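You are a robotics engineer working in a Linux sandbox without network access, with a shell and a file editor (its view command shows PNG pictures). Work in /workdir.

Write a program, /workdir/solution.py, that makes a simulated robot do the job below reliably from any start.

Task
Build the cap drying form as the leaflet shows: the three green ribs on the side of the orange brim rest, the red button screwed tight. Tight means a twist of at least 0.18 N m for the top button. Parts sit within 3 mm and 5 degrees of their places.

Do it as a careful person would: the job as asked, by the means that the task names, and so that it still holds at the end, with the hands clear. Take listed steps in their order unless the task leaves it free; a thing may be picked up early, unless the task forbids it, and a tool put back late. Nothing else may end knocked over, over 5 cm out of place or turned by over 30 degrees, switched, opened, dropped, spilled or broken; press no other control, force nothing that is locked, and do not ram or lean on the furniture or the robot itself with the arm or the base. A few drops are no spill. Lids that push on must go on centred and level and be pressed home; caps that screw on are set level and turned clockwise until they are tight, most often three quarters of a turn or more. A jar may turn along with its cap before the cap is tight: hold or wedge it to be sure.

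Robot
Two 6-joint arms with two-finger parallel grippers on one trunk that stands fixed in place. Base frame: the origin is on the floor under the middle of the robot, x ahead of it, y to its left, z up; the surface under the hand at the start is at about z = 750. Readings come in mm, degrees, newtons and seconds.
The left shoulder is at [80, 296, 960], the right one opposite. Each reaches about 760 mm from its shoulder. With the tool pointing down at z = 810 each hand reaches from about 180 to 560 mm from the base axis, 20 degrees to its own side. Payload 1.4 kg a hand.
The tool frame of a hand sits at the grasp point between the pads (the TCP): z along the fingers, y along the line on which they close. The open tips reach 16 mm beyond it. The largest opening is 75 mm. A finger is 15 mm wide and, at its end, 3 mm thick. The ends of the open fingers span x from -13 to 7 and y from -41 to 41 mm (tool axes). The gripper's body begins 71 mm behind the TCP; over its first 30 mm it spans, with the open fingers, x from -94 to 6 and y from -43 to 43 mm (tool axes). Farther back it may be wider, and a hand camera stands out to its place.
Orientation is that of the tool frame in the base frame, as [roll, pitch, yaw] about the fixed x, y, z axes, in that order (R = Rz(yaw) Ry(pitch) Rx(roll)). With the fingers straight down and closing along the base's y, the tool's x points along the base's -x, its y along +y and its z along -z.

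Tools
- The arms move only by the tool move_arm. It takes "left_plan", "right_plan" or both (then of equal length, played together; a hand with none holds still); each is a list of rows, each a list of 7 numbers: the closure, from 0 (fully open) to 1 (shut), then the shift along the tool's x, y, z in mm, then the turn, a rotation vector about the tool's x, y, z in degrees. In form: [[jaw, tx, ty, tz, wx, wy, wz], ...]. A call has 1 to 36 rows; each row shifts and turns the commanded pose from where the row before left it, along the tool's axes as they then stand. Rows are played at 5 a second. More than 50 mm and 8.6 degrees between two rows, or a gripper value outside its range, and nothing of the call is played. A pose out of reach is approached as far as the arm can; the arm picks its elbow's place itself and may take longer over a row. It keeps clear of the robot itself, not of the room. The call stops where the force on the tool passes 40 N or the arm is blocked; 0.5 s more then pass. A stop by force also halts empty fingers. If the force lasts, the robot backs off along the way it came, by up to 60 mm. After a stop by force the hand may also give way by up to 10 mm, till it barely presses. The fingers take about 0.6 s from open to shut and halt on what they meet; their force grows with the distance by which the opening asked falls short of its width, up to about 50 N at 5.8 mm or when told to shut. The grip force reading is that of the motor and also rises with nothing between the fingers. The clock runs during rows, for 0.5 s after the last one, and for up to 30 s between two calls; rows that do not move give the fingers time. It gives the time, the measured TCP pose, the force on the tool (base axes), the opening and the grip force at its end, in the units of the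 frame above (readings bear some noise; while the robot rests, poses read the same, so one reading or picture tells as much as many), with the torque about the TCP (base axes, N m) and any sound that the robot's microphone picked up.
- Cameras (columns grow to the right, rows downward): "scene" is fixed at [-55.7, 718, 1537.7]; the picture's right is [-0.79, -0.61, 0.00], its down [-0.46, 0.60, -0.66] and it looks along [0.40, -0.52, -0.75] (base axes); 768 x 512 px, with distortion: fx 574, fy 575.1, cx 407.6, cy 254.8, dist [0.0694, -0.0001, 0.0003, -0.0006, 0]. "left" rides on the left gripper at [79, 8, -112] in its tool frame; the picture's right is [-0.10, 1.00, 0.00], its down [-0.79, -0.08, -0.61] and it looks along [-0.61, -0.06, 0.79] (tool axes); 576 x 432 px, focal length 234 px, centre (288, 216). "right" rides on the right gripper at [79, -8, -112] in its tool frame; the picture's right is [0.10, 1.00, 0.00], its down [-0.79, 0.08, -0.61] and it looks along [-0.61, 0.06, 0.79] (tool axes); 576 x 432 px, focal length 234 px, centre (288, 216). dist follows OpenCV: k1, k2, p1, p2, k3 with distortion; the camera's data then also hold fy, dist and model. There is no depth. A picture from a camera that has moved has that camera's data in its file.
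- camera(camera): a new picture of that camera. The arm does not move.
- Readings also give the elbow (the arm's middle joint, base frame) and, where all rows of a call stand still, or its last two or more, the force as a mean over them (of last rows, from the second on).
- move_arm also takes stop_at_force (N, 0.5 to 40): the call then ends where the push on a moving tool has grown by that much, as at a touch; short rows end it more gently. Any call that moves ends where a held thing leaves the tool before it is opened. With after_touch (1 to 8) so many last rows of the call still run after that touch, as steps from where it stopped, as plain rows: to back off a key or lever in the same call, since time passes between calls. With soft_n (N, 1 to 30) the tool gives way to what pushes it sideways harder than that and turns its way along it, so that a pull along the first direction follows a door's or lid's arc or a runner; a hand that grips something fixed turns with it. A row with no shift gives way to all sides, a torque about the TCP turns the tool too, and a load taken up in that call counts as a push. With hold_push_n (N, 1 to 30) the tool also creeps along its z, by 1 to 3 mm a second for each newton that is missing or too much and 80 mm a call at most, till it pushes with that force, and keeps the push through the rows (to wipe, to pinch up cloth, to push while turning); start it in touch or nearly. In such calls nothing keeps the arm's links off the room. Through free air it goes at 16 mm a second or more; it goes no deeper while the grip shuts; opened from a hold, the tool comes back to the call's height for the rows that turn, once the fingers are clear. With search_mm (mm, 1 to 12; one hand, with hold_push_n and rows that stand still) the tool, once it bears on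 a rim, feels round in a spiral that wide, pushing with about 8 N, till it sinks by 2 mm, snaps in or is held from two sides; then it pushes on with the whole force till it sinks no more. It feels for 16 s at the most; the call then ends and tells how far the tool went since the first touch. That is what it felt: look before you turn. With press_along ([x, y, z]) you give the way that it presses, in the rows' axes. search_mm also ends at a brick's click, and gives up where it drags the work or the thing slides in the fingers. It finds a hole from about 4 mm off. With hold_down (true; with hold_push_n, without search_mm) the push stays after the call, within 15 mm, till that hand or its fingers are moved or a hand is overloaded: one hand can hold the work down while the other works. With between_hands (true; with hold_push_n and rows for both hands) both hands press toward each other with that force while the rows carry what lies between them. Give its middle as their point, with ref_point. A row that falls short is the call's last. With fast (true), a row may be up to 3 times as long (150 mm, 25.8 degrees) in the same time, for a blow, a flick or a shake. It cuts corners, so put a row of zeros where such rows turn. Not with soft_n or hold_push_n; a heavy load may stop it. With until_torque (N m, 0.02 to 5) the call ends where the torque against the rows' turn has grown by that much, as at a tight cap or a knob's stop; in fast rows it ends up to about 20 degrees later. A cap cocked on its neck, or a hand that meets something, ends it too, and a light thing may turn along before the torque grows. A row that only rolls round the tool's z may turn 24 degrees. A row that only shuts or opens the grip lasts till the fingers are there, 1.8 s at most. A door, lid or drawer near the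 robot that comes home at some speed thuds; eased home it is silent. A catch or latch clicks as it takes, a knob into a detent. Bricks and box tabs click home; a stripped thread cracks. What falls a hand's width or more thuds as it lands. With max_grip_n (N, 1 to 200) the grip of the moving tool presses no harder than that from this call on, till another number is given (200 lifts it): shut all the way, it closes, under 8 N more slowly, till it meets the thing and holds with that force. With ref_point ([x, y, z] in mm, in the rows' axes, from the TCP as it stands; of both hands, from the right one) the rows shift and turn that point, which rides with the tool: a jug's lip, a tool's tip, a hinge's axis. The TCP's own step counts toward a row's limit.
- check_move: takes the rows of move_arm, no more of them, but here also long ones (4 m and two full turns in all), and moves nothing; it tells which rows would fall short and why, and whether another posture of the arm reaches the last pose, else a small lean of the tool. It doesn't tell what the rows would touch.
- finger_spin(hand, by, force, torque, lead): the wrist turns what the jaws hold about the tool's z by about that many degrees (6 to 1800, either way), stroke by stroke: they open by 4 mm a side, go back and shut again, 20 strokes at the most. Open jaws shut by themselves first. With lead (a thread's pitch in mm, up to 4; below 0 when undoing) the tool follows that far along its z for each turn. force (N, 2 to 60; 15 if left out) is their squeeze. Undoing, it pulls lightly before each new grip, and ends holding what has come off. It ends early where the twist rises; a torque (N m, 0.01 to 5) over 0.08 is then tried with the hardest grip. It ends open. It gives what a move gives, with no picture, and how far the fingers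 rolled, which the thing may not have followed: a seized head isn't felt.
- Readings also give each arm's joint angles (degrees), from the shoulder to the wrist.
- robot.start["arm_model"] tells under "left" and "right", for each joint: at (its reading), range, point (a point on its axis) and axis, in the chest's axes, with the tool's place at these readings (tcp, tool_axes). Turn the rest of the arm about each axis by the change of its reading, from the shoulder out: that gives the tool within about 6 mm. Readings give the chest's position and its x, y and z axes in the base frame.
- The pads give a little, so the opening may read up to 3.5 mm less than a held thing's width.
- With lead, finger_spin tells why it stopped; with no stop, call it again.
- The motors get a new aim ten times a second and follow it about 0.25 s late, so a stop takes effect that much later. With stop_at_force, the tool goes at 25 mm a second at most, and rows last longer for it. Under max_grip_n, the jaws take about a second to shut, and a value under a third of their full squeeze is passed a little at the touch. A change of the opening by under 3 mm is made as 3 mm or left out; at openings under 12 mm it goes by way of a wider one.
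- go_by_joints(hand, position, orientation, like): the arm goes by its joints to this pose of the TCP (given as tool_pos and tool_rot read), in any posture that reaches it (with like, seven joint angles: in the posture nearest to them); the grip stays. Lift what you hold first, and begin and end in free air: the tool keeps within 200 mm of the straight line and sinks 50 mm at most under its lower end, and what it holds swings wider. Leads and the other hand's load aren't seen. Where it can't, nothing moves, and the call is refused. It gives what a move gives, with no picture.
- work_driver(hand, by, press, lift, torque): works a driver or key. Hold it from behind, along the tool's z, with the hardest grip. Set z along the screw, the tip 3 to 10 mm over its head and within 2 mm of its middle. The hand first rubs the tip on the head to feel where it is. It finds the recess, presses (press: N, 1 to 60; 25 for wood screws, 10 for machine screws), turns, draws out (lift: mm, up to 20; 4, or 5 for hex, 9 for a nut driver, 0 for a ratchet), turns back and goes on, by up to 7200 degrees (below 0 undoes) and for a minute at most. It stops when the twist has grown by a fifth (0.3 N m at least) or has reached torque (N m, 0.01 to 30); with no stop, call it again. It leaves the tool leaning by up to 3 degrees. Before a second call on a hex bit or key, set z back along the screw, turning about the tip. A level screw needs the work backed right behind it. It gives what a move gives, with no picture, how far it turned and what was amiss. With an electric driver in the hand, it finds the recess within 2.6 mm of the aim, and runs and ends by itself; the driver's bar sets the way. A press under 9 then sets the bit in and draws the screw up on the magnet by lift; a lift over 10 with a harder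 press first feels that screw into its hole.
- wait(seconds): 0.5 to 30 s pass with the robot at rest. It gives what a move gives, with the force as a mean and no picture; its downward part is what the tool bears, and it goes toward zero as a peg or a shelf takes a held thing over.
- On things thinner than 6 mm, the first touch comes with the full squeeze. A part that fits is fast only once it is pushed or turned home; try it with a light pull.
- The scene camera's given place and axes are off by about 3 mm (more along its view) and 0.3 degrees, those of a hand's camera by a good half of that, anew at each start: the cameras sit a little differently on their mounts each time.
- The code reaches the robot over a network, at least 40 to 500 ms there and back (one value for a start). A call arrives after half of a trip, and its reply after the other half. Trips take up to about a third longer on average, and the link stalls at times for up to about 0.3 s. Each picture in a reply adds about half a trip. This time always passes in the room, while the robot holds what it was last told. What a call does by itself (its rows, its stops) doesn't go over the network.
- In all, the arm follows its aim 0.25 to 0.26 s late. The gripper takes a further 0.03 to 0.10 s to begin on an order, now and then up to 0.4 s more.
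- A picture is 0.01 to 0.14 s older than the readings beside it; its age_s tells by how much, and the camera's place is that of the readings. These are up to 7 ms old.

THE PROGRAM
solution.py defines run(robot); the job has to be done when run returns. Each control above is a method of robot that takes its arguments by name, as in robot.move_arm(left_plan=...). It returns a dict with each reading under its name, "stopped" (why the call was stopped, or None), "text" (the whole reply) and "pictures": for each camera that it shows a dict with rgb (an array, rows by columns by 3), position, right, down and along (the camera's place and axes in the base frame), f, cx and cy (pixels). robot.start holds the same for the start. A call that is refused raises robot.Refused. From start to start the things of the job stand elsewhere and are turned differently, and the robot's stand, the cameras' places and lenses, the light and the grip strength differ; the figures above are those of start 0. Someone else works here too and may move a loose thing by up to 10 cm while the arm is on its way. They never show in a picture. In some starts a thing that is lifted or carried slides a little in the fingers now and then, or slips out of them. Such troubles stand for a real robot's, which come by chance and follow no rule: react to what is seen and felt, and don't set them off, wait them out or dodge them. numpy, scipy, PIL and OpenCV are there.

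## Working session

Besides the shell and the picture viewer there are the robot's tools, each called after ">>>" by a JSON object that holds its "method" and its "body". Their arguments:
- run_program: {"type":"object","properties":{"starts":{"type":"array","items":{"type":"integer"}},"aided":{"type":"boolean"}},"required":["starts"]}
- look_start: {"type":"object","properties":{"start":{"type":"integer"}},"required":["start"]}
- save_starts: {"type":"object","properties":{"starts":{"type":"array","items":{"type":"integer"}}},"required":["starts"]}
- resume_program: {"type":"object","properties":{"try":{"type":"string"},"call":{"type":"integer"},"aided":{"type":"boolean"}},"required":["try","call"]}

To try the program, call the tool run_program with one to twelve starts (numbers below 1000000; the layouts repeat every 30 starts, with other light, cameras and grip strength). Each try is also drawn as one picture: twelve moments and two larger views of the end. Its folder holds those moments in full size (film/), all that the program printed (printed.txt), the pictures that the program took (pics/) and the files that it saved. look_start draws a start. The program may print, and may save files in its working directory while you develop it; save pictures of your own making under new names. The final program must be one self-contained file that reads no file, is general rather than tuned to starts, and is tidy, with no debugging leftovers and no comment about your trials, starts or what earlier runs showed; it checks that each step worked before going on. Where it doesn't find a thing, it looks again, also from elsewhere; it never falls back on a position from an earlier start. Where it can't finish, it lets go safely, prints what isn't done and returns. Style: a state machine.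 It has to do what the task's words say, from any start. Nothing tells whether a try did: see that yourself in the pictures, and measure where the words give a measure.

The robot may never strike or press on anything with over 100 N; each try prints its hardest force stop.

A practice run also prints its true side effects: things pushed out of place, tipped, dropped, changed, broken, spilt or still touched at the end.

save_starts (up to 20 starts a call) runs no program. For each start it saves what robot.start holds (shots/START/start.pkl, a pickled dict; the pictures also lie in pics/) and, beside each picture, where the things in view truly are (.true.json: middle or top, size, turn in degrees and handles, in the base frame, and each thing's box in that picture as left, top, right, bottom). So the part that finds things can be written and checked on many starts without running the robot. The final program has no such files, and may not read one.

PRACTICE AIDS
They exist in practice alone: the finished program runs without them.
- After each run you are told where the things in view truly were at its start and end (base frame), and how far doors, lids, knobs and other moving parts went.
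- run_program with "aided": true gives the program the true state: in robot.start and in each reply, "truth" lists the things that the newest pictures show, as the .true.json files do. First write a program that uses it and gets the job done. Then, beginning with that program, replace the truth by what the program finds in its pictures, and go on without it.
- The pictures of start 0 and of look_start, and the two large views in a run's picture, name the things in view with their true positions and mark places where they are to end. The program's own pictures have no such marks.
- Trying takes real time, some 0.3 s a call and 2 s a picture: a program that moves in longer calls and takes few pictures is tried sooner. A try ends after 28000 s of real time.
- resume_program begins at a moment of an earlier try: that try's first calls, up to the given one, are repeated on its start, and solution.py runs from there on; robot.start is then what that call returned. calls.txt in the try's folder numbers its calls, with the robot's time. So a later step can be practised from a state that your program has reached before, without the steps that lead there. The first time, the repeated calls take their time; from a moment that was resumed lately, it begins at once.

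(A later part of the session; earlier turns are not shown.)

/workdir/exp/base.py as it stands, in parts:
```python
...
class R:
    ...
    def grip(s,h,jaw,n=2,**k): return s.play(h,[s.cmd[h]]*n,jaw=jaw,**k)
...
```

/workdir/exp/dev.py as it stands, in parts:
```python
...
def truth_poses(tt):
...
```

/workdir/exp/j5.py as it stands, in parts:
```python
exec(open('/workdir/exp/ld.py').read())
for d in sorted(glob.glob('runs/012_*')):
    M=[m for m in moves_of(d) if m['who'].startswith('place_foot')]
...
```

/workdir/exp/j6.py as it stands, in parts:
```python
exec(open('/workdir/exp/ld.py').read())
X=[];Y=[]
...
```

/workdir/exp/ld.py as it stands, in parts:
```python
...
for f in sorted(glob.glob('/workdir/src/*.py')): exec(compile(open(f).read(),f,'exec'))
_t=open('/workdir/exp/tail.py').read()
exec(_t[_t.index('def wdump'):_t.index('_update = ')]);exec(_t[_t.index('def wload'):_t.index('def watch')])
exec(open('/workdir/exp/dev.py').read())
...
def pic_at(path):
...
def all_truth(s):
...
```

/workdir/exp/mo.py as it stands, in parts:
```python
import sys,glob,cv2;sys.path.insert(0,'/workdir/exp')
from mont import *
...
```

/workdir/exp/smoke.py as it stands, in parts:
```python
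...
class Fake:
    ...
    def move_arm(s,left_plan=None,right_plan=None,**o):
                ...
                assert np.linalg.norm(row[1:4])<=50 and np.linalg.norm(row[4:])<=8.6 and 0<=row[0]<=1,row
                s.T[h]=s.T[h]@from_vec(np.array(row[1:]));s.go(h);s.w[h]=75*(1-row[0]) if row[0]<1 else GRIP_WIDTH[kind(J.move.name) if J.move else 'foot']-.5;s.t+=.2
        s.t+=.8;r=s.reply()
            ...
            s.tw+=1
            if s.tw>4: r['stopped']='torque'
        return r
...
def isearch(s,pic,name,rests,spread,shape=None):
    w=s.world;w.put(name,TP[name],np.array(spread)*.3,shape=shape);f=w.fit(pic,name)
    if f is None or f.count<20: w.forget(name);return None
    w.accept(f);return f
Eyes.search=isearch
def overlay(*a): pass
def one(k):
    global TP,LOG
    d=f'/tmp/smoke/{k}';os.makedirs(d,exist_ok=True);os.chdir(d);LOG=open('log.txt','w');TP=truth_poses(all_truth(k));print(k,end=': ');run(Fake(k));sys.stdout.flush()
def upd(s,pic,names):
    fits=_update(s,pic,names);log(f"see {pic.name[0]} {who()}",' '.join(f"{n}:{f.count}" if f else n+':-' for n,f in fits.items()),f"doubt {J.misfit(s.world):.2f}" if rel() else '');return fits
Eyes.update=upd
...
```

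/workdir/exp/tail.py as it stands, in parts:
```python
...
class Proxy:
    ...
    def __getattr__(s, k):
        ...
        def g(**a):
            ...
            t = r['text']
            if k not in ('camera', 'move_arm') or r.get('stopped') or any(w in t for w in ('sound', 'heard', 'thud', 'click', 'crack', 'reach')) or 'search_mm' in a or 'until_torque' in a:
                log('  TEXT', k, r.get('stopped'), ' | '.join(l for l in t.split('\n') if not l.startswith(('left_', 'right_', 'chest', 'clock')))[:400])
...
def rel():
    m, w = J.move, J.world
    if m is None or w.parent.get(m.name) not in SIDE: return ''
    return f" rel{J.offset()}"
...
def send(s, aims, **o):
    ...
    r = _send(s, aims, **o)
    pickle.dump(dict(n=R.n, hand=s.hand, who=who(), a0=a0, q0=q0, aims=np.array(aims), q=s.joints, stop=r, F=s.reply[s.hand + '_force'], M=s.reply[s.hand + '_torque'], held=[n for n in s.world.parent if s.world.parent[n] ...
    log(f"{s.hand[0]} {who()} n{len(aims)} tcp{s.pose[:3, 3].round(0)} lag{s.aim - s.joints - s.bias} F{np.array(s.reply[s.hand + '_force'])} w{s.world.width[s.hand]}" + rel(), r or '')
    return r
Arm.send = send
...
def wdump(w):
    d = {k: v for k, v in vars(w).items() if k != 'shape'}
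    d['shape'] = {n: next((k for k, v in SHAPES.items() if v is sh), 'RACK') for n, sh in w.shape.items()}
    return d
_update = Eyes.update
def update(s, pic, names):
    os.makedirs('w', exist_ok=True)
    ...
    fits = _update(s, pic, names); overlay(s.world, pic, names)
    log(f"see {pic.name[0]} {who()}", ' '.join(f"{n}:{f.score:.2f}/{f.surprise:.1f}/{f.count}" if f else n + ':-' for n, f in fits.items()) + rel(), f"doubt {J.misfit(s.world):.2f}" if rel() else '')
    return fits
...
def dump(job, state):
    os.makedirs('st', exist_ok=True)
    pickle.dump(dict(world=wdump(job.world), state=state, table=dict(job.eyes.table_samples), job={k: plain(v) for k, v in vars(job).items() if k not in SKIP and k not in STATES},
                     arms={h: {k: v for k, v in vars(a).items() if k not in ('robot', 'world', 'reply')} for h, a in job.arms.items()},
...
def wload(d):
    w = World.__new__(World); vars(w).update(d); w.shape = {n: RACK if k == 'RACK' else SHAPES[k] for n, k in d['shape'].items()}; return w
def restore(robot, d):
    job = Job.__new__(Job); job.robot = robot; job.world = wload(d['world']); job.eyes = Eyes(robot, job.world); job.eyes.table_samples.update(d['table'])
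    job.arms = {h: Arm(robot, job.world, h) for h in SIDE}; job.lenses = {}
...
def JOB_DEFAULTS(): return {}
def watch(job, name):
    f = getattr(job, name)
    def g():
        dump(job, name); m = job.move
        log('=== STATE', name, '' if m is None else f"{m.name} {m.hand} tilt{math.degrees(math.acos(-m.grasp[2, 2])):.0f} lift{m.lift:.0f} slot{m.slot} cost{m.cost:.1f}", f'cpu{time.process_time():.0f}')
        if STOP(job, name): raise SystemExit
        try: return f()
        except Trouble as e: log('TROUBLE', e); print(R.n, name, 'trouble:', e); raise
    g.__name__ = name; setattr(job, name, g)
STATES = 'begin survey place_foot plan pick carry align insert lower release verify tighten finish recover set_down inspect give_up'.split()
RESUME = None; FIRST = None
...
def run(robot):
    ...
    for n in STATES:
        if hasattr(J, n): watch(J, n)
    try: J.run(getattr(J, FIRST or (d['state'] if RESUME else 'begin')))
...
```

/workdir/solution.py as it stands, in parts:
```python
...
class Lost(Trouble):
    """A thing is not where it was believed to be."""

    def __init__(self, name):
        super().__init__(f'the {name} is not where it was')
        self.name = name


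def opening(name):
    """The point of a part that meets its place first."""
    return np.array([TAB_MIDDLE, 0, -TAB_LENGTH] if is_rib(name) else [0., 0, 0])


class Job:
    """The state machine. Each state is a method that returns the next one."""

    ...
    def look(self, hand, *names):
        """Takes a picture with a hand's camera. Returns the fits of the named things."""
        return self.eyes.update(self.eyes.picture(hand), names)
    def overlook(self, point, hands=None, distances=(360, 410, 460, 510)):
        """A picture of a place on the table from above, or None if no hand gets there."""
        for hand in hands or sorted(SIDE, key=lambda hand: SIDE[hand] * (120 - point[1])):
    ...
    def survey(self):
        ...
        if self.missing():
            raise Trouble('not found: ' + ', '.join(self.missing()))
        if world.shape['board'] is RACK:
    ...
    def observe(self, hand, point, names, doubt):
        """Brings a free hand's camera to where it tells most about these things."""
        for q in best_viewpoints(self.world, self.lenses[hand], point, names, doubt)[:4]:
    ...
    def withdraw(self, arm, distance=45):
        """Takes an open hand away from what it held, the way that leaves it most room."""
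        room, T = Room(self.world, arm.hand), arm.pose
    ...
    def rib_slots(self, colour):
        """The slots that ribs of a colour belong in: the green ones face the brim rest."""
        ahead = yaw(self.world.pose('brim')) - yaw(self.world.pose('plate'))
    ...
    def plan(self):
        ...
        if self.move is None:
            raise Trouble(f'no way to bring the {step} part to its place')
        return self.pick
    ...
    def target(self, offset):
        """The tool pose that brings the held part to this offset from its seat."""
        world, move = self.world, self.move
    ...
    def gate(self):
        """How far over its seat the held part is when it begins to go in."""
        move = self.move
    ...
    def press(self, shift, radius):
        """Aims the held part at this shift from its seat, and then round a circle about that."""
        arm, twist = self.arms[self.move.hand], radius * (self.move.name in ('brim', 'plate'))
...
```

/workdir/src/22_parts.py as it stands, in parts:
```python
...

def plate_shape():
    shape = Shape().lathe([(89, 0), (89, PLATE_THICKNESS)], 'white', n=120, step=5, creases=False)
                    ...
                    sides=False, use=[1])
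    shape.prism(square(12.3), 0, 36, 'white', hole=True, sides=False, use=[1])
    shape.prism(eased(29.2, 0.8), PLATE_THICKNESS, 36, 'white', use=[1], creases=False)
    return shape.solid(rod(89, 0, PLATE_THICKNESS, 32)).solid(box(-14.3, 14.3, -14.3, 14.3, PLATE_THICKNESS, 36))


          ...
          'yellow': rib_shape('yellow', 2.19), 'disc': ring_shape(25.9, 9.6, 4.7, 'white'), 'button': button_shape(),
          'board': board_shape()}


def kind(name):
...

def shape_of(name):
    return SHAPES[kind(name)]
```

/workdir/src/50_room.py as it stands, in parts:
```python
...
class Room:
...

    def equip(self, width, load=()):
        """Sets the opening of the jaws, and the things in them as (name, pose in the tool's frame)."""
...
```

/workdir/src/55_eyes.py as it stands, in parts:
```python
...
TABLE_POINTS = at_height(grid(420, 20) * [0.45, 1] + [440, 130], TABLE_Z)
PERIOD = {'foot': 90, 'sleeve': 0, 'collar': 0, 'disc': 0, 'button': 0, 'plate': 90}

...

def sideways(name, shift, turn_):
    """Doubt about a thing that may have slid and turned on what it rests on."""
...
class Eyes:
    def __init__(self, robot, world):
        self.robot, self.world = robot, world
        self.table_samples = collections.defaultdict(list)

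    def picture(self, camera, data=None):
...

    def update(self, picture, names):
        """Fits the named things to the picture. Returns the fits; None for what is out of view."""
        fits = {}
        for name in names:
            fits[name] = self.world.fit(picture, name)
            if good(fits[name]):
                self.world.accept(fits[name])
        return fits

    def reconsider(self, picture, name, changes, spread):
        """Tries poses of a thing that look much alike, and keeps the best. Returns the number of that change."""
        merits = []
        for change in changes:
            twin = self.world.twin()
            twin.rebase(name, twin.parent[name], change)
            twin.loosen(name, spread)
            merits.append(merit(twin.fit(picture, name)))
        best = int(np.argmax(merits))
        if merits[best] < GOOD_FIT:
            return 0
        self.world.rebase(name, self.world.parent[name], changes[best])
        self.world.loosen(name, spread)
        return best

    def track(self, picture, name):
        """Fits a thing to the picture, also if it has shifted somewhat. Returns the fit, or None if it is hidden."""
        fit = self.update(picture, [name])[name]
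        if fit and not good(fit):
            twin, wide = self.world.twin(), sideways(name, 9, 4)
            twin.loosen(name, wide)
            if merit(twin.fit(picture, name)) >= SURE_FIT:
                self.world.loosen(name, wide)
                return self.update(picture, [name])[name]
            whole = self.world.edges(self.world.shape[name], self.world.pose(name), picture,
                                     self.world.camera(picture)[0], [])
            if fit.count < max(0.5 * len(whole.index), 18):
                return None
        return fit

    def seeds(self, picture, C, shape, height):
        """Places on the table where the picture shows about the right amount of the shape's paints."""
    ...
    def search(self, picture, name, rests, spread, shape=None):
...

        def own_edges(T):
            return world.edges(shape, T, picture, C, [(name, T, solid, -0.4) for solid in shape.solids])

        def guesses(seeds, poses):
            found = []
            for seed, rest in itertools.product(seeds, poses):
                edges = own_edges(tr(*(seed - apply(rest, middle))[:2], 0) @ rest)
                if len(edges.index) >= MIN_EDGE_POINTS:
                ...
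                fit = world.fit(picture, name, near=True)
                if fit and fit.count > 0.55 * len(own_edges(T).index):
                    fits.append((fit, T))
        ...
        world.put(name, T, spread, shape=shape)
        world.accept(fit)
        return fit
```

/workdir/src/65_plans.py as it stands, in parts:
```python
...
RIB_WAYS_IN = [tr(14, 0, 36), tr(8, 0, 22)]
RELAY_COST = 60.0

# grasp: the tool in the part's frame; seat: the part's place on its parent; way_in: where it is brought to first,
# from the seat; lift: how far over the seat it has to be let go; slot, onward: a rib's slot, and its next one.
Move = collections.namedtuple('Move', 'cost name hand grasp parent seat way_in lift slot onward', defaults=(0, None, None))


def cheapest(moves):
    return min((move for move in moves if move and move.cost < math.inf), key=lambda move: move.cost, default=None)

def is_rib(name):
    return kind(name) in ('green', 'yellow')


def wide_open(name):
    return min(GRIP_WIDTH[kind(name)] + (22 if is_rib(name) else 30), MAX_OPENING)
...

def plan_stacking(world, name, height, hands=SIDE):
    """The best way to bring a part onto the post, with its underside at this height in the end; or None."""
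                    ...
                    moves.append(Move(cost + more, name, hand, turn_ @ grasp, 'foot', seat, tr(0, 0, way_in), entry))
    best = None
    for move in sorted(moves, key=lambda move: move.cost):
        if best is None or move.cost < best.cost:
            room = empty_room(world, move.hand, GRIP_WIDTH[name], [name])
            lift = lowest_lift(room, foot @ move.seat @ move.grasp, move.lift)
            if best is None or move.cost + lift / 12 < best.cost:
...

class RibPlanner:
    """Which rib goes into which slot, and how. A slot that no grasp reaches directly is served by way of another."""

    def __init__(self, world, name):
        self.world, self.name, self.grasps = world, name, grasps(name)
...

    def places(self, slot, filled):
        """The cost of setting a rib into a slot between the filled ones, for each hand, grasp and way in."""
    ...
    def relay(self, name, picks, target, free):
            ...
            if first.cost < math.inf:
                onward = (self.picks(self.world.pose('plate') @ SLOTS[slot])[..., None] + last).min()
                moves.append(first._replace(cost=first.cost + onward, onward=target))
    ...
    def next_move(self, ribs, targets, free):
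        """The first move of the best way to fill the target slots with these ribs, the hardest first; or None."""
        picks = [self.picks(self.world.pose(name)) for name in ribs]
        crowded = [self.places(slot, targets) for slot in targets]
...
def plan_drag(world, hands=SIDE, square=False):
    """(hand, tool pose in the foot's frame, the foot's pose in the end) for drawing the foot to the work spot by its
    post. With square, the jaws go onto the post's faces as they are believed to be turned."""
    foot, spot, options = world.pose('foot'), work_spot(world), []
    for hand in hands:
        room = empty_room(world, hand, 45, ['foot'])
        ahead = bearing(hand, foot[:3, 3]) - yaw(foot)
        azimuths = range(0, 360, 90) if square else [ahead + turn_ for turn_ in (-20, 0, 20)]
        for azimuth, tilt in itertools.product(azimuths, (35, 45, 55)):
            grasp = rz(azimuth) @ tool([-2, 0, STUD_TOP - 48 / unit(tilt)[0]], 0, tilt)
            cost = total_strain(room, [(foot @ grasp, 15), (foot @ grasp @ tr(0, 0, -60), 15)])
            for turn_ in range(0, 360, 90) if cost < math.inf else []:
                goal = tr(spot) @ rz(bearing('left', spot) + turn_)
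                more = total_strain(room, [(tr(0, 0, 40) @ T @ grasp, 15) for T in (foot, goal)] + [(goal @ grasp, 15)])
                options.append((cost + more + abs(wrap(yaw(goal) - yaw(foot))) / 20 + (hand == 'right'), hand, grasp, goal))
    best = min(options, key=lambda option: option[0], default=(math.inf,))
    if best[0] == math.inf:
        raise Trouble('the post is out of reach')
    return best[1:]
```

```bash
cd /workdir && grep -E "turned|stroke|TEXT" runs/015_start0/log.txt | sed -E 's/ +/ /g' | cut -c1-170 | head -40; python3 exp/lg.py 015_start5 25 62 | cut -c1-150
```

```text
 2 2 TEXT go_by_joints None 
 4 5 TEXT go_by_joints None 
 102 298 stroke -75
 103 300 TEXT move_arm None left joints allow a turn about the tool's z of: [80.0, -160.0]
 103 300 turned -29 lag 1.1 h 6.9 M [ 0.14 -0.21 0.03] W [ 8.31 1.5 3.89 -0.1 2.62 -0.58] None
 104 302 TEXT move_arm None left joints allow a turn about the tool's z of: [40.0, -200.0]
 104 302 turned -59 lag 0.7 h 6.8 M [0.02 0.09 0.02] W [ 9.19 1.19 4.3 -0.05 2.78 -0.64] None
 105 304 TEXT move_arm None left joints allow a turn about the tool's z of: [30.0, -210.0]
 105 304 turned -75 lag 0.5 h 6.6 M [ 0.16 -0.52 0.09] W [ 7.09 0.67 2.7 -0.05 2.09 -0.48] None
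 112 322 stroke -130
 113 325 TEXT move_arm None left joints allow a turn about the tool's z of: [140.0, -100.0]
 113 325 turned -103 lag 1.1 h 6.6 M [-0.04 0.23 0.05] W [-5.74 3.32 -5.83 -0.82 -1.78 -0.44] None
 114 327 TEXT move_arm None left joints allow a turn about the tool's z of: [110.0, -130.0]
 114 327 turned -134 lag 0.6 h 6.0 M [ 0.21 -0.36 -0.03] W [-1.49 1.97 -2.58 -0.51 -0.41 -0.19] None
 115 329 TEXT move_arm None left joints allow a turn about the tool's z of: [70.0, -170.0]
 115 329 turned -164 lag 0.4 h 5.8 M [ 0.22 -0.32 0.06] W [ 5.34 1.34 1.92 -0.18 1.71 -0.35] None
 116 331 TEXT move_arm None left joints allow a turn about the tool's z of: [40.0, -200.0]
 116 331 turned -194 lag 0.4 h 5.5 M [ 0.4 -0.53 0.08] W [10.16 1.81 4.86 -0.18 3.06 -0.66] None
 117 333 TEXT move_arm None left joints allow a turn about the tool's z of: [30.0, -210.0]
 117 333 turned -204 lag 0.6 h 5.5 M [0.19 0.34 0.08] W [11.2 2.2 5.33 -0.26 3.33 -0.76] None
 124 351 stroke -130
 125 353 TEXT move_arm None left joints allow a turn about the tool's z of: [140.0, -100.0]
 125 353 turned -233 lag 0.8 h 6.1 M [0.22 0.77 0.08] W [-4.75 2.17 -5.05 -0.56 -1.45 -0.32] None
 126 355 TEXT move_arm None left joints allow a turn about the tool's z of: [110.0, -130.0]
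 126 355 turned -263 lag 1.1 h 5.6 M [0.02 0.33 0.07] W [-3.22 3.22 -3.79 -0.81 -0.94 -0.33] None
 127 357 TEXT move_arm None left joints allow a turn about the tool's z of: [80.0, -170.0]
 127 357 turned -293 lag 0.7 h 5.3 M [ 0.12 -0.45 0.08] W [ 5.43 1.63 2.02 -0.24 1.75 -0.4 ] None
 128 359 TEXT move_arm None left joints allow a turn about the tool's z of: [40.0, -200.0]
 128 359 turned -324 lag 0.1 h 4.8 M [ 0.4 -0.81 0.06] W [ 7.55 1.79 3.18 -0.26 2.28 -0.46] None
 129 361 TEXT move_arm None left joints allow a turn about the tool's z of: [30.0, -210.0]
 129 361 turned -334 lag 0.3 h 4.7 M [-0.03 -0.34 0.02] W [ 7.46 2.05 2.9 -0.32 2.21 -0.53] None
 136 379 stroke -130
 137 381 TEXT move_arm None left joints allow a turn about the tool's z of: [140.0, -100.0]
 137 381 turned -363 lag 0.6 h 5.8 M [0.05 0.59 0.03] W [-4.52 2.35 -4.93 -0.59 -1.38 -0.28] None
 138 383 TEXT move_arm None left joints allow a turn about the tool's z of: [110.0, -130.0]
 138 383 turned -393 lag 0.8 h 5.4 M [-0.14 -0.12 0.03] W [-1.52 2.36 -2.71 -0.61 -0.42 -0.25] None
 139 385 TEXT move_arm None left joints allow a turn about the tool's z of: [80.0, -170.0]
 139 385 turned -423 lag 0.4 h 4.9 M [-0.2 -0.29 0.05] W [ 5.82 1.13 2.31 -0.13 1.86 -0.34] None
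 140 388 TEXT move_arm None left joints allow a turn about the tool's z of: [40.0, -200.0]
 140 388 turned -453 lag 0.3 h 4.5 M [ 0.1 -0.37 0.07] W [ 9.9 2.31 4.63 -0.32 2.98 -0.63] None
25 r travel<park n30 @247,-432,1049 F[0.5 0.5 -0.3] w74.9 
26 l jaws<place_foot n2 @253,431,1052 F[0.1 -0.1 -0.6] w55.1 
27 l travel<place_foot n26 @488,277,968 F[-3.6 0.5 -1.4] w55.1 
28 see l track<place_foot foot:0.73/1.6/217 
29 l travel<place_foot n19 @502,292,959 F[-2.2 0.1 -0.9] w55.1 
30 see l track<sight foot:0.68/4.5/218 
31 l slide<place_foot n19 @517,281,942 F[1.1 0.5 0.3] w55.1 
32 see l track<sight foot:0.32/0.8/223 
32 TROUBLE the foot is not where it was
32 === STATE survey cpu15
33 l travel<overlook n25 @380,276,1050 F[0.2 -0.1 -0.2] w55.1 
34 see l track<check_loose board:0.86/0.8/100 
34 see l track<check_loose plate:0.81/0.5/312 
34 see l track<check_loose brim:0.75/1.5/50 
34 see l track<check_loose sleeve:0.83/0.4/27 
34 see l track<check_loose disc:0.84/0.5/27 
34 see l track<check_loose collar:0.82/0.3/18 
34 see l track<check_loose button:0.91/0.4/19 
34  found foot 0.8 [530. 273. 750.] 45
35 l travel<overlook n14 @476,269,987 F[1.1 0.2 0.7] w55.1 
36 see l track<check_loose board:0.92/0.7/76 
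36 see l track<check_loose plate:0.83/0.5/344 
36 see l track<check_loose brim:- 
36 see l track<check_loose foot:0.70/0.8/200 
36 see l track<check_loose sleeve:0.90/0.7/38 
36 see l track<check_loose disc:0.82/0.3/48 
36 see l track<check_loose collar:0.95/0.2/22 
36 see l track<check_loose button:0.89/0.3/25 
36 === STATE place_foot cpu18
37 l jaws<place_foot n2 @476,269,986 F[0.2 0.2 -0.1] w55.1 
38 l travel<place_foot n20 @494,275,966 F[0. 0. 0.3] w55.1 
39 see l track<place_foot foot:0.73/0.5/215 
40 l travel<place_foot n17 @500,263,963 F[1.9 -0.7 -0.7] w55.1 
41 see l track<sight foot:0.81/1.1/221 
42 l slide<place_foot n15 @514,267,940 F[-0.8 0. -1.3] w55.1 
43 see l track<sight foot:0.79/0.7/228 
44 l slide<place_foot n15 @528,273,919 F[-1.2 -0.1 0.3] w55.1 
45 see l place_foot foot:0.81/0.6/208 
46 l slide<place_foot n10 @528,274,918 F[-0.2 0.3 -0.2] w55.1 
47 l jaws<place_foot n2 @528,274,918 F[-1.4 -0.3 0.1] w11.9 
48 l place_foot n17 @488,268,923 F[6. -2. -0.3] w11.9 
49 l place_foot n18 @438,273,923 F[5.6 -2.3 -2.9] w11.9 
50 l place_foot n18 @386,283,921 F[4.5 -2.4 -4.] w11.9 
51 l place_foot n9 @385,283,921 F[5.3 -2.1 -1.1] w11.9 
52 l place_foot n9 @385,283,921 F[5. -2.9 -0.9] w11.9 
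53 l place_foot n9 @385,283,921 F[6.2 -2.6 -1.4] w11.9 
54 l place_foot n9 @385,283,921 F[4.6 -1.4 -2.8] w11.9 
55 l place_foot n9 @385,283,921 F[3.4 -2. -2.8] w11.9 
56 l place_foot n10 @387,282,920 F[2.5 -1.5 -1.9] w11.9 
57 see l place_foot foot:0.71/4.1/155 
58 l jaws<place_foot n2 @387,281,919 F[-0.2 0.4 0.3] w44.9 
59 l slide<withdraw n14 @355,283,962 F[-1.2 0.4 -0.7] w44.9 
60 see l place_foot foot:0.75/3.8/220 
60 === STATE plan cpu19
60 === STATE pick disc left tilt20 lift0 slotNone cost7.7 cpu19
61 l jaws<pick n2 @357,283,963 F[0. -0.4 -0.3] w74.9 
62 l travel<pick n33 @537,106,820 F[-0.2 0.1 0.8] w74.9 
```

```bash
cd /workdir && for s in 0 12; do grep -E "turned|see l tighten|TROUBLE" runs/015_start$s/log.txt | sed -E 's/ +/ /g; s/W \[[^]]*\]//; s/see l tighten//; s/doubt.*//' | awk '/turned/{l=$0} /button:/&&/rel/{print l; print "     "$0}' | cut -c1-120 | tail -14; done; python3 exp/lg.py 015_start5 62 84 'see|travel' | cut -c1-140; cat runs/015_start0/printed.txt | tail -3
```

```text
 165 446 turned -723 lag 0.3 h 4.2 M [-0.06 -0.13 0.06]  None
      166 446  button:0.98/1.2/24 foot:0.79/0.4/136 disc:0.98/0.7/51 rel[ 0.46 -0.21 4.28 0.29 -0.87 -2.69] 
 177 474 turned -852 lag 0.5 h 3.3 M [ 0.11 -1.05 0.08]  None
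      178 474  button:0.96/0.9/25 foot:0.78/0.9/137 disc:0.98/0.9/51 rel[ 0.26 -0.54 3.55 0.92 -0.71 -132.28] 
 189 502 turned -982 lag 0.7 h 2.2 M [0. 0.03 0.01]  None
      190 502  button:0.97/1.3/21 foot:0.79/0.3/136 disc:0.97/0.7/52 rel[-0.2 -0.92 2.6 -0.95 -0.37 98.41] 
 201 531 turned -1111 lag 0.7 h 2.5 M [-0.06 -0.41 0.1 ]  None
      202 531  button:0.97/1.0/22 foot:0.77/0.6/138 disc:0.98/0.6/51 rel[ 0.18 -0.56 2.64 0.02 -1.04 -30.8 ] 
 213 559 turned -1241 lag 0.5 h 1.9 M [ 0.14 -0.64 0.06]  None
      214 559  button:0.97/1.5/27 foot:0.79/0.2/138 disc:0.98/0.5/51 rel[ 0.3 -0.38 2.36 1.14 -0.16 -159.98] 
 225 588 turned -1370 lag 0.4 h 1.6 M [ 0.19 -0.67 0.07]  None
      226 588  button:0.98/0.8/24 foot:0.77/0.4/138 disc:0.98/0.7/51 rel[ 0.12 -0.43 1.81 -0.39 -0.71 70.52] 
 237 616 turned -1499 lag 0.8 h 1.7 M [-0.13 -0.38 0.06]  None
      238 616  button:0.98/0.5/26 foot:0.80/0.4/138 disc:0.98/0.5/50 rel[ 0.28 -0.24 1.53 0.46 -0.66 -58.78] 
 166 443 turned -718 lag 0.2 h 4.5 M [-0.15 0.01 0.06]  None
      167 443  button:0.95/0.7/31 foot:0.73/0.4/103 disc:0.90/0.6/61 rel[ 0.12 -0.2 4.56 -0.01 -0.76 1.72] 
 178 471 turned -848 lag 0.3 h 3.7 M [ 0.3 -0.1 0.01]  None
      179 471  button:0.96/0.9/34 foot:0.75/0.4/100 disc:0.89/0.7/66 rel[ -0.08 -0.48 3.97 0.18 -0.35 -127.72] 
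 190 498 turned -978 lag 0.2 h 3.2 M [ 0.11 -0.21 0.01]  None
      191 498  button:0.96/0.6/33 foot:0.75/0.5/104 disc:0.93/0.8/62 rel[ 0.08 -0.01 3.7 -0.19 -0.49 102.45] 
 202 526 turned -1108 lag 0.2 h 2.7 M [ 0.29 -0.7 0.07]  None
      203 526  button:0.96/0.8/32 foot:0.84/0.4/104 disc:0.92/0.5/61 rel[ -0.09 -0.52 2.91 0.19 -0.07 -27.17] 
 214 553 turned -1237 lag 0.3 h 2.6 M [ 0.56 -0.49 0.06]  None
      215 553  button:0.96/1.1/31 foot:0.80/0.2/105 disc:0.91/0.7/59 rel[ 0.05 0.13 2.86 0.73 0.17 -156.81] 
 226 580 turned -1368 lag -0.2 h 2.0 M [-0.03 -0.36 0.05]  None
      227 580  button:0.95/1.3/34 foot:0.82/0.5/105 disc:0.91/0.9/58 rel[ 0.17 -0.01 2.37 -0.18 -0.76 72.89] 
 238 608 turned -1497 lag 0.5 h 1.9 M [ 0.49 -0.72 0.04]  None
      239 608  button:0.93/0.4/34 foot:0.84/0.4/106 disc:0.95/0.4/53 rel[ 0.06 -0.11 1.79 0.32 -0.17 -56.77] 
62 l travel<pick n33 @537,106,820 F[-0.2 0.1 0.8] w74.9 
63 see l track<sight disc:0.83/0.7/53 
65 see l track<sight disc:0.81/0.4/56 
67 see l pick disc:0.81/0.7/66 
70 l travel<carry n34 @396,280,1016 F[0.1 -0.1 -0.9] w49.5 rel[-0.2 -0.8 37.8 -0.1 -0.1 -0.1] 
71 see l carry foot:0.08/0.8/162 disc:0.77/0.9/70 rel[-0.7 -0.32 38.31 0.1 0.26 -0.1] doubt 2.12
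73 r travel<observe n46 @371,175,1070 F[-0.4 -0.4 -0.3] w74.9 rel[-0.6 -0.3 38.5 0.1 0.2 -0.1] 
74 see r align foot:0.31/2.4/54 disc:0.74/1.3/40 rel[-0.87 -0.32 38.95 0.21 0.34 -0.11] doubt 2.09
76 see l hover<align disc:0.72/0.4/72 foot:0.09/2.9/151 rel[-0.28 0.65 23.18 -0.18 -0.18 0.03] doubt 2.03
77 see r hover<align disc:0.70/0.5/38 foot:0.22/1.7/56 rel[-0.31 0.62 23.29 -0.15 -0.14 0.02] doubt 2.02
79 see l hover<align disc:0.73/0.2/72 foot:0.10/2.6/150 rel[-0.18 0.49 22.4 0.09 -0.06 -0.12] doubt 2.01
80 see r hover<align disc:0.80/1.0/38 foot:0.23/1.8/54 rel[-0.17 0.56 22.52 0.08 -0.06 -0.11] doubt 1.99
84 see l release disc:0.70/0.1/72 foot:0.09/2.6/161 rel[1.35 0.69 -1.74 0.05 -0.27 0.27] doubt 1.97
end at call 248 clock 644.1 cpu 24
```

```bash
cd /workdir && export OMP_NUM_THREADS=1 && python3 exp/mo.py 015_start5 0.8 - 3 28 30 32
```

```text
(no output)
```

View /workdir/v/m.png

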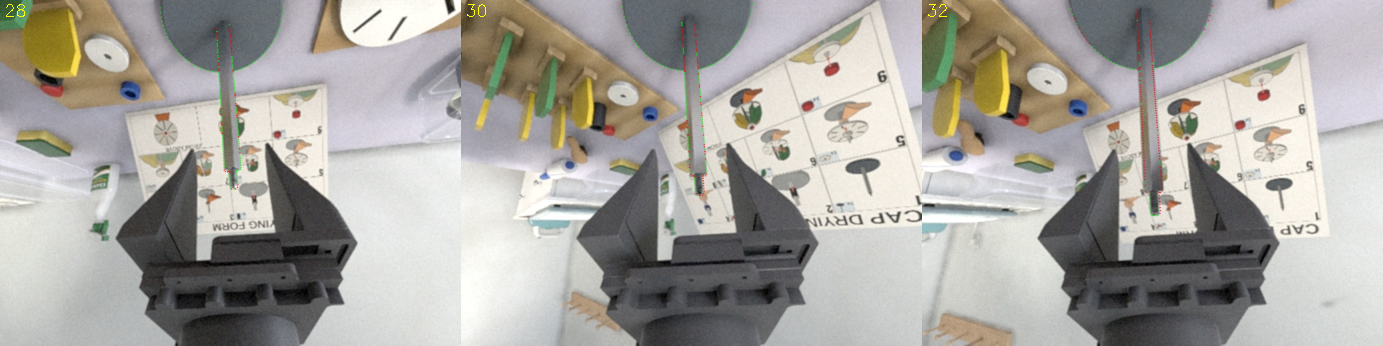

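```bash
cd /workdir && export OMP_NUM_THREADS=1 OPENBLAS_NUM_THREADS=1 && python3 - <<'EOF'
p='/workdir/src/22_parts.py'; s=open(p).read()
s=s.replace('''    shape.prism(square(12.3), 0, 36, 'white', hole=True, sides=False, use=[1])
    shape.prism(eased(29.2, 0.8), PLATE_THICKNESS, 36, 'white', use=[1], creases=False)
    return shape.solid(rod(89, 0, PLATE_THICKNESS, 32)).solid(box(-14.3, 14.3, -14.3, 14.3, PLATE_THICKNESS, 36))
''','''    return shape.solid(rod(89, 0, PLATE_THICKNESS, 32)).include(hub_shape(), np.eye(4))
''').replace('''def plate_shape():''','''def hub_shape():
    shape = Shape().prism(square(12.3), 0, 36, 'white', hole=True, sides=False, use=[1])
    shape.prism(eased(29.2, 0.8), PLATE_THICKNESS, 36, 'white', use=[1], creases=False)
    return shape.solid(box(-14.3, 14.3, -14.3, 14.3, PLATE_THICKNESS, 36))


def post_shape():
    return Shape().prism(square(12), 16, SHOULDER, 'metal', use=[1]).solid(box(-5.7, 5.7, -5.7, 5.7, 16, SHOULDER))


def plate_shape():''')
s=s.replace('''          'board': board_shape()}
''','''          'board': board_shape()}
SQUARE_PARTS = {'foot': post_shape(), 'plate': hub_shape()}
''')
open(p,'w').write(s)
EOF
cat > exp/v1.py <<'EOF'
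exec(open('/workdir/exp/ld.py').read())
A=np.arange(0,90,3)
def votes(w,p,name):
    T=w.pose(name);C=w.camera(p)[0];oth=[o for o in w.occluders() if o[0]!=name];sh=SQUARE_PARTS[name];out=[]
    for a in A:
        F=T@rz(a-yaw(T));e=w.edges(sh,F,p,C,oth+[(name,F,s,-.4) for s in sh.solids])
        if len(e.index)<5: out.append(0);continue
        o,q=p.measure(e,np.zeros(2),1.0);out.append((np.minimum(q/.25,1)*np.exp(-.5*(o/.5)**2)-.35).sum())
    return np.array(out)
for d in sorted(glob.glob('runs/012_*')+glob.glob('runs/015_*')):
    k=int(d.split('start')[1]);TP=truth_poses(all_truth(k));log_=open(d+'/log.txt').read().split('\n')
    end={'foot':next((int(l.split()[0]) for l in log_ if 'jaws<place_foot' in l and 'w1' in l.split('F[')[1]),999),'plate':next((int(l.split()[0]) for l in log_ if 'STATE carry plate' in l),60)}
    for name in('foot','plate'):
        tot=0;s=''
        for l in log_:
            if ' see ' in l and f' {name}:0' in l and int(l.split()[0])<end[name]:
                f=f'{d}/w/{int(l.split()[0]):04d}.pkl';w,p,_=pic_at(f)
                if name not in w.parent: continue
                w.loosen(name,[1,1,0,0,0,1]);fit=w.fit(p,name)
                if not good(fit): continue
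                w.accept(fit);v=votes(w,p,name);tot=tot+v;t=yaw(TP[name])
                at=lambda a,v:np.interp(a,A,v,period=90)
                s+=f' {wrap(A[v.argmax()]-t,90):.0f}/{wrap(A[tot.argmax()]-t,90):.0f}' if name=='foot' else f' {at(t,v)-at(t+45,v):.0f}'
        print(d[5:],name,s)
EOF
python3 exp/v1.py
```

```text
012_start0 foot  -0/-0 -0/-0 -0/-0 6/-0 -0/-0 -3/-0 -3/-3 -3/-3
012_start0 plate  16 16 17 16 6 6
012_start12 foot  -1/-1 -1/-1 -22/-1 35/-1 2/-1 -1/-1 -1/-1 -1/-1
012_start12 plate  22 19
012_start13 foot  4/4 1/4 4/4 -2/1 -5/-2 -11/-2 -26/-2 1/-2 -2/-2 1/1 -2/1
012_start13 plate  4 18 -1 20 2 4 3 8 9
012_start5 foot  4/4 1/1 -2/1 1/1 -2/1 1/1 -2/1 -2/-2 -5/-2
012_start5 plate  7 19 19 9 0
012_start7 foot  -4/-4 8/-4 5/-4 2/2 2/2 -4/2 2/2 -1/2 20/2 2/2 -1/2 2/2 2/2
012_start7 plate  1 20 1 8 15 1 0 22 15 10 11
012_start8 foot  -3/-3 6/-3 -3/-3 6/-3 0/-3 0/0 0/0 -3/-3
012_start8 plate  11 8 16 11 10 10
015_start0 foot  -0/-0 -0/-0 -0/-0 -0/-0 -0/-0 -3/-0 -0/-0 -3/-0
015_start0 plate  17 17 0
015_start12 foot  -34/-34 -1/-34 2/-1 2/2 2/2 -1/2 -1/-1 -1/-1
015_start12 plate  21 17 0
015_start5 foot  1/1 1/1 1/1 1/1 1/1 1/1 1/1 1/1 1/1 -2/1 -2/1 -2/-2
015_start5 plate  7 21 20 9 0 10 18
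```

```bash
cd /workdir && python3 - <<'EOF'
def edit(p):
    global s,P
    P=p; s=open(p).read()
def rep(a,b,new):
    global s
    i=s.index(a); j=s.index(b,i) if b else len(s); s=s[:i]+new+s[j:]
def save(): open(P,'w').write(s)
edit('/workdir/src/55_eyes.py')
s=s.replace("PERIOD = {","SQUARE_TURNS = np.arange(0, 90, 3)\nPERIOD = {")
s=s.replace("        self.table_samples = collections.defaultdict(list)\n","        self.table_samples, self.votes = collections.defaultdict(list), {}\n")
rep("    def update(","    def seeds(",'''    def update(self, picture, names):
        """Fits the named things to the picture. Returns the fits; None for what is hidden."""
        return [self.track(picture, name) for name in names]

    def track(self, picture, name):
        """Fits a thing to the picture, also if it has slid somewhat on the table or in the jaws."""
        world, holder = self.world, self.world.holder(name)
        fit = world.fit(picture, name)
        if fit and (not good(fit) or fit.surprise > 3.5):
            slid = (name, [4, 0, 4, 0, 8, 0], world.pose(holder)) if holder in SIDE else (holder, sideways(holder, 9, 4))
            twin = world.twin()
            twin.loosen(*slid)
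            other = twin.fit(picture, name)
            if merit(other) >= max(SURE_FIT, merit(fit) + 0.03):
                world.loosen(*slid)
                fit = other
        if good(fit):
            world.accept(fit)
        elif fit and fit.count < max(0.5 * len(self.own_edges(picture, name, world.shape[name], world.pose(name)).index), 18):
            return None
        return fit

    def own_edges(self, picture, name, shape, T, others=()):
        """The edges of a shape at the pose T that neither it nor the others hide."""
        own = [(name, T, solid, -0.4) for solid in shape.solids]
        return self.world.edges(shape, T, picture, self.world.camera(picture)[0], own + list(others))

    def reconsider(self, picture, name, changes, spread):
        """Tries other poses of a thing, and keeps the best if it is clearly seen."""
        merits = []
        for change in changes:
            twin = self.world.twin()
            twin.rebase(name, twin.parent[name], change)
            twin.loosen(name, spread)
            merits.append(merit(twin.fit(picture, name)))
        best = int(np.argmax(merits))
        if merits[best] >= (SURE_FIT if best else GOOD_FIT):
            self.world.rebase(name, self.world.parent[name], changes[best])
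            self.world.loosen(name, spread)

    def tell_turn(self, picture, name):
        """Gathers evidence on how the square part of the foot or the plate is turned. Returns whether that has
        changed the belief."""
        world, support = self.world, []
        T, others = world.pose(name), [body for body in world.occluders() if body[0] != name]
        for angle in SQUARE_TURNS:
            edges = self.own_edges(picture, name, SQUARE_PARTS[name], T @ rz(angle - yaw(T)), others)
            offset, quality = picture.measure(edges, np.zeros(2), 1.0) if len(edges.index) > 4 else np.zeros((2, 0))
            support.append((np.minimum(quality / 0.25, 1) * np.exp(-2 * offset ** 2) - 0.35).sum())
        self.votes[name] = self.votes.get(name, 0) + np.array(support)
        changes = np.array([0, 45] if name == 'plate' else range(-42, 46, 3))
        change = changes[np.interp(yaw(T) + changes, SQUARE_TURNS, self.votes[name], period=90).argmax()]
        if abs(change) > 6:
            world.rebase(name, world.parent[name], rz(change))
            world.loosen(name, sideways(name, 0.5, 1 if name == 'plate' else 4))
        return abs(change) > 6

''')
rep("        def own_edges(T):","        def guesses(","")
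s=s.replace("edges = own_edges(tr(","edges = self.own_edges(picture, name, shape, tr(").replace("0.55 * len(own_edges(T).index)","0.55 * len(self.own_edges(picture, name, shape, T).index)")
s=s.replace("        world.accept(fit)\n        return fit\n","        world.accept(fit)\n        self.votes.pop(name, None)\n        return fit\n")
s=s.replace('''def sideways(''','''def resting_poses(name, anyhow):
    """Poses in which a thing may lie at the origin, and the doubt that goes with them: as it is laid out, or anyhow."""
    level = name in ('board', 'foot')
    poses = [tr(0, 0, TABLE_Z if level else BOARD_Z) @ T for T in turns(name, 15 if name == 'foot' else 8)]
    if level or not anyhow:
        return poses, np.add(sideways(name, 30, 6), [0, 0, 1, 0.25, 0.25, 0])
    poses = [tr(0, 0, -4) @ T for T in poses]
    if is_rib(name):
        poses = [T @ tr(0, 0, 3) @ rx(side) for T in poses for side in (90, -90)]
    elif not PERIOD.get(name, 360):
        poses += [tr(0, 0, BOARD_Z) @ rz(angle) @ rx(25) for angle in range(0, 360, 45)]
    return poses, np.add(sideways(name, 30, 6), [0, 0, 5, 4, 4, 0])


def sideways(''')
save()
edit('/workdir/src/22_parts.py')
s=s.replace('''def shape_of(name):''','''def is_rib(name):
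    return kind(name) in ('green', 'yellow')


def shape_of(name):''')
save()
edit('/workdir/src/65_plans.py')
rep("def is_rib(","def wide_open(","")
s=s.replace("def cheapest(","Grip = collections.namedtuple('Grip', 'cost hand grasp')\n\n\ndef cheapest(").replace("defaults=(0, None, None))\n\n\nGrip","defaults=(0, None, None))\nGrip")
rep("def plan_stacking(","    best = None\n",'''def grip_key(name, hand, grasp):
    return name, hand, round(lean(grasp @ FLIP))


def grips(world, name, failed):
    """The ways to take a part where it lies, dearer for each time they have failed; or the way it is held."""
    source, found = world.pose(name), []
    if world.parent[name] in SIDE:
        return [Grip(0.0, world.parent[name], inv(source) @ world.pose(world.parent[name]))]
    for hand in SIDE:
        room = empty_room(world, hand, wide_open(name))
        for _, grasp in grasps(name):
            found.append(cheapest(Grip(pick_strain(room, name, source @ S @ grasp) + 4 * failed[grip_key(name, hand, grasp)],
                                       hand, S @ grasp) for S in symmetries(name)))
    return [grip for grip in found if grip]


@functools.lru_cache(maxsize=None)
def body_of(name):
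    return np.vstack([cloud_of(solid, 10) for solid in shape_of(name).solids])


def plan_stacking(world, name, ways):
    """The best of these ways to bring a part onto the post; or None."""
    foot, height, moves = world.pose('foot'), SEAT_HEIGHT[name], []
    around = empty_room(world, 'left', 0, [name] + [part for part in world.parent if world.holder(part) == 'foot'])
    rooms = {hand: empty_room(world, hand, GRIP_WIDTH[name], [name]) for hand in SIDE}
    way_in, entry = STUD_TOP + 18 - height, max(SHOULDER - height, 0)
    for (cost, hand, grasp), S in itertools.product(ways, symmetries(name)):
        seat = tr(0, 0, height) @ S
        T = foot @ seat @ grasp
        more = total_strain(rooms[hand], [(tr(0, 0, way_in) @ T, 8), (tr(0, 0, entry + 3) @ T, 3.5)])
        if more < math.inf and around.points_gap(apply(foot @ seat, body_of(name))) > 10:
            moves.append(Move(cost + more, name, hand, grasp, 'foot', seat, tr(0, 0, way_in), entry))
''')
s=s.replace('''            room = empty_room(world, move.hand, GRIP_WIDTH[name], [name])
            lift = lowest_lift(room, foot''','''            lift = lowest_lift(rooms[move.hand], foot''')
s=s.replace('''class RibPlanner:''','''def plan_parking(world, name, ways, onward):
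    """The best of these ways to set a part down on a free spot; with onward, one from which it gets onto the post."""
    board, moves = world.pose('board'), []
    around = empty_room(world, 'left', 0, [name, 'left', 'board'])
    rooms = {hand: empty_room(world, hand, wide_open(name), [name]) for hand in SIDE}
    for spot, S in itertools.product(PARKING_SPOTS, turns(name, 45)):
        points = apply(tr(spot) @ S, body_of(name))
        x, y = points[:, 0], points[:, 1]
        level = np.abs(x).max() < 97 and y.max() < 160 if spot[2] else -350 < x.min() and x.max() < -112
        if level and around.points_gap(apply(board, points) + [0, 0, 30], 25) >= 25 <= around.points_gap(
                apply(board, points[points[:, 2] > spot[2] + 2]), 25) + 25 * 0:
            pass
    return None


class RibPlanner:''')
rep("def plan_parking(","class RibPlanner:",'''def plan_parking(world, name, ways, onward):
    """The best of these ways to set a part down on a free spot; with onward, one from which it gets onto the post."""
    board, places = world.pose('board'), []
    around = empty_room(world, 'left', 0, [name, 'left'])
    around.floor = 0
    around.keep_above(BOARD_Z)
    for spot, S in itertools.product(PARKING_SPOTS, turns(name, 45)):
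        points = apply(tr(spot) @ S, body_of(name))
        x, y = points[:, 0], points[:, 1]
        level = np.abs(x).max() < 97 and y.max() < 160 if spot[2] else -350 < x.min() and x.max() < -112
        if level and around.points_gap(apply(board, points)) > 25:
            places.append(tr(spot) @ S)
    rooms = {hand: empty_room(world, hand, wide_open(name), [name]) for hand in SIDE}
    spins = symmetries(name)[::2] if not PERIOD.get(name, 360) else [np.eye(4)]
    for place in sorted(places, key=lambda place: np.linalg.norm((board @ place)[:2, 3] - [440, 150])):
        move = cheapest(Move(cost + pick_strain(rooms[hand], name, board @ place @ S @ grasp), name, hand, grasp, 'board',
                             place @ S, tr(0, 0, rise(name))) for cost, hand, grasp in ways for S in spins)
        if move:
            twin = world.twin()
            twin.put(name, board @ move.seat, np.zeros(6))
            if not onward or plan_stacking(twin, name, grips(twin, name, collections.Counter())):
                return move
    return None


''')
s=s.replace("RELAY_COST = 60.0\n","RELAY_COST = 60.0\n# Places for setting a part down, in the rib board's frame: on the table beside it, and on it.\nPARKING_SPOTS = [(x, y, z) for xs, z in (((-150, -200, -250, -300), 0), ((-60, 0, 60), 8)) for x in xs for y in (-60, 0, 60, 120)]\n")
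rep("    def __init__(self, world, name):","    def places(",'''    def __init__(self, world, name, failed):
        self.world, self.name, self.failed, self.grasps = world, name, failed, grasps(name)
        self.open_rooms = {hand: empty_room(world, hand, wide_open(name)) for hand in SIDE}
        if world.parent[name] in SIDE:
            self.grasps = [(0.0, grips(world, name, failed)[0].grasp)]

    def picks(self, name, T=None):
        """The cost of taking a rib where it is, or at the pose T, for each hand and grasp."""
        if T is None and self.world.parent[name] in SIDE:
            return np.array([[0 if hand == self.world.parent[name] else math.inf] for hand in SIDE])
        T = self.world.pose(name) if T is None else T
        return np.array([[cost + pick_strain(self.open_rooms[hand], name, T @ grasp) + 4 * self.failed[grip_key(name, hand, grasp)]
                          for cost, grasp in self.grasps] for hand in SIDE])

''')
s=s.replace("self.picks(self.world.pose('plate') @ SLOTS[slot])","self.picks(name, self.world.pose('plate') @ SLOTS[slot])").replace("picks = [self.picks(self.world.pose(name)) for name in ribs]","picks = [self.picks(name) for name in ribs]")
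rep("    foot, spot, options = world.pose('foot')",None,'''    foot, spot, options = world.pose('foot'), work_spot(world), []
    stack = [part for part in world.parent if world.holder(part) == 'foot']
    around = empty_room(world, 'left', 0, stack + ['left'])
    riders = [apply(inv(foot) @ world.pose(part), body_of(part)) for part in stack if part != 'foot']
    goals = [goal for goal in (tr(spot) @ rz(bearing('left', spot) + turn_) for turn_ in range(0, 360, 90))
             if all(around.points_gap(apply(blend(foot, goal, share), points)) > 10 for points in riders for share in (0.5, 1))]
    for hand in hands:
        room, moved = empty_room(world, hand, 45, ['foot']), empty_room(world, hand, 45, stack)
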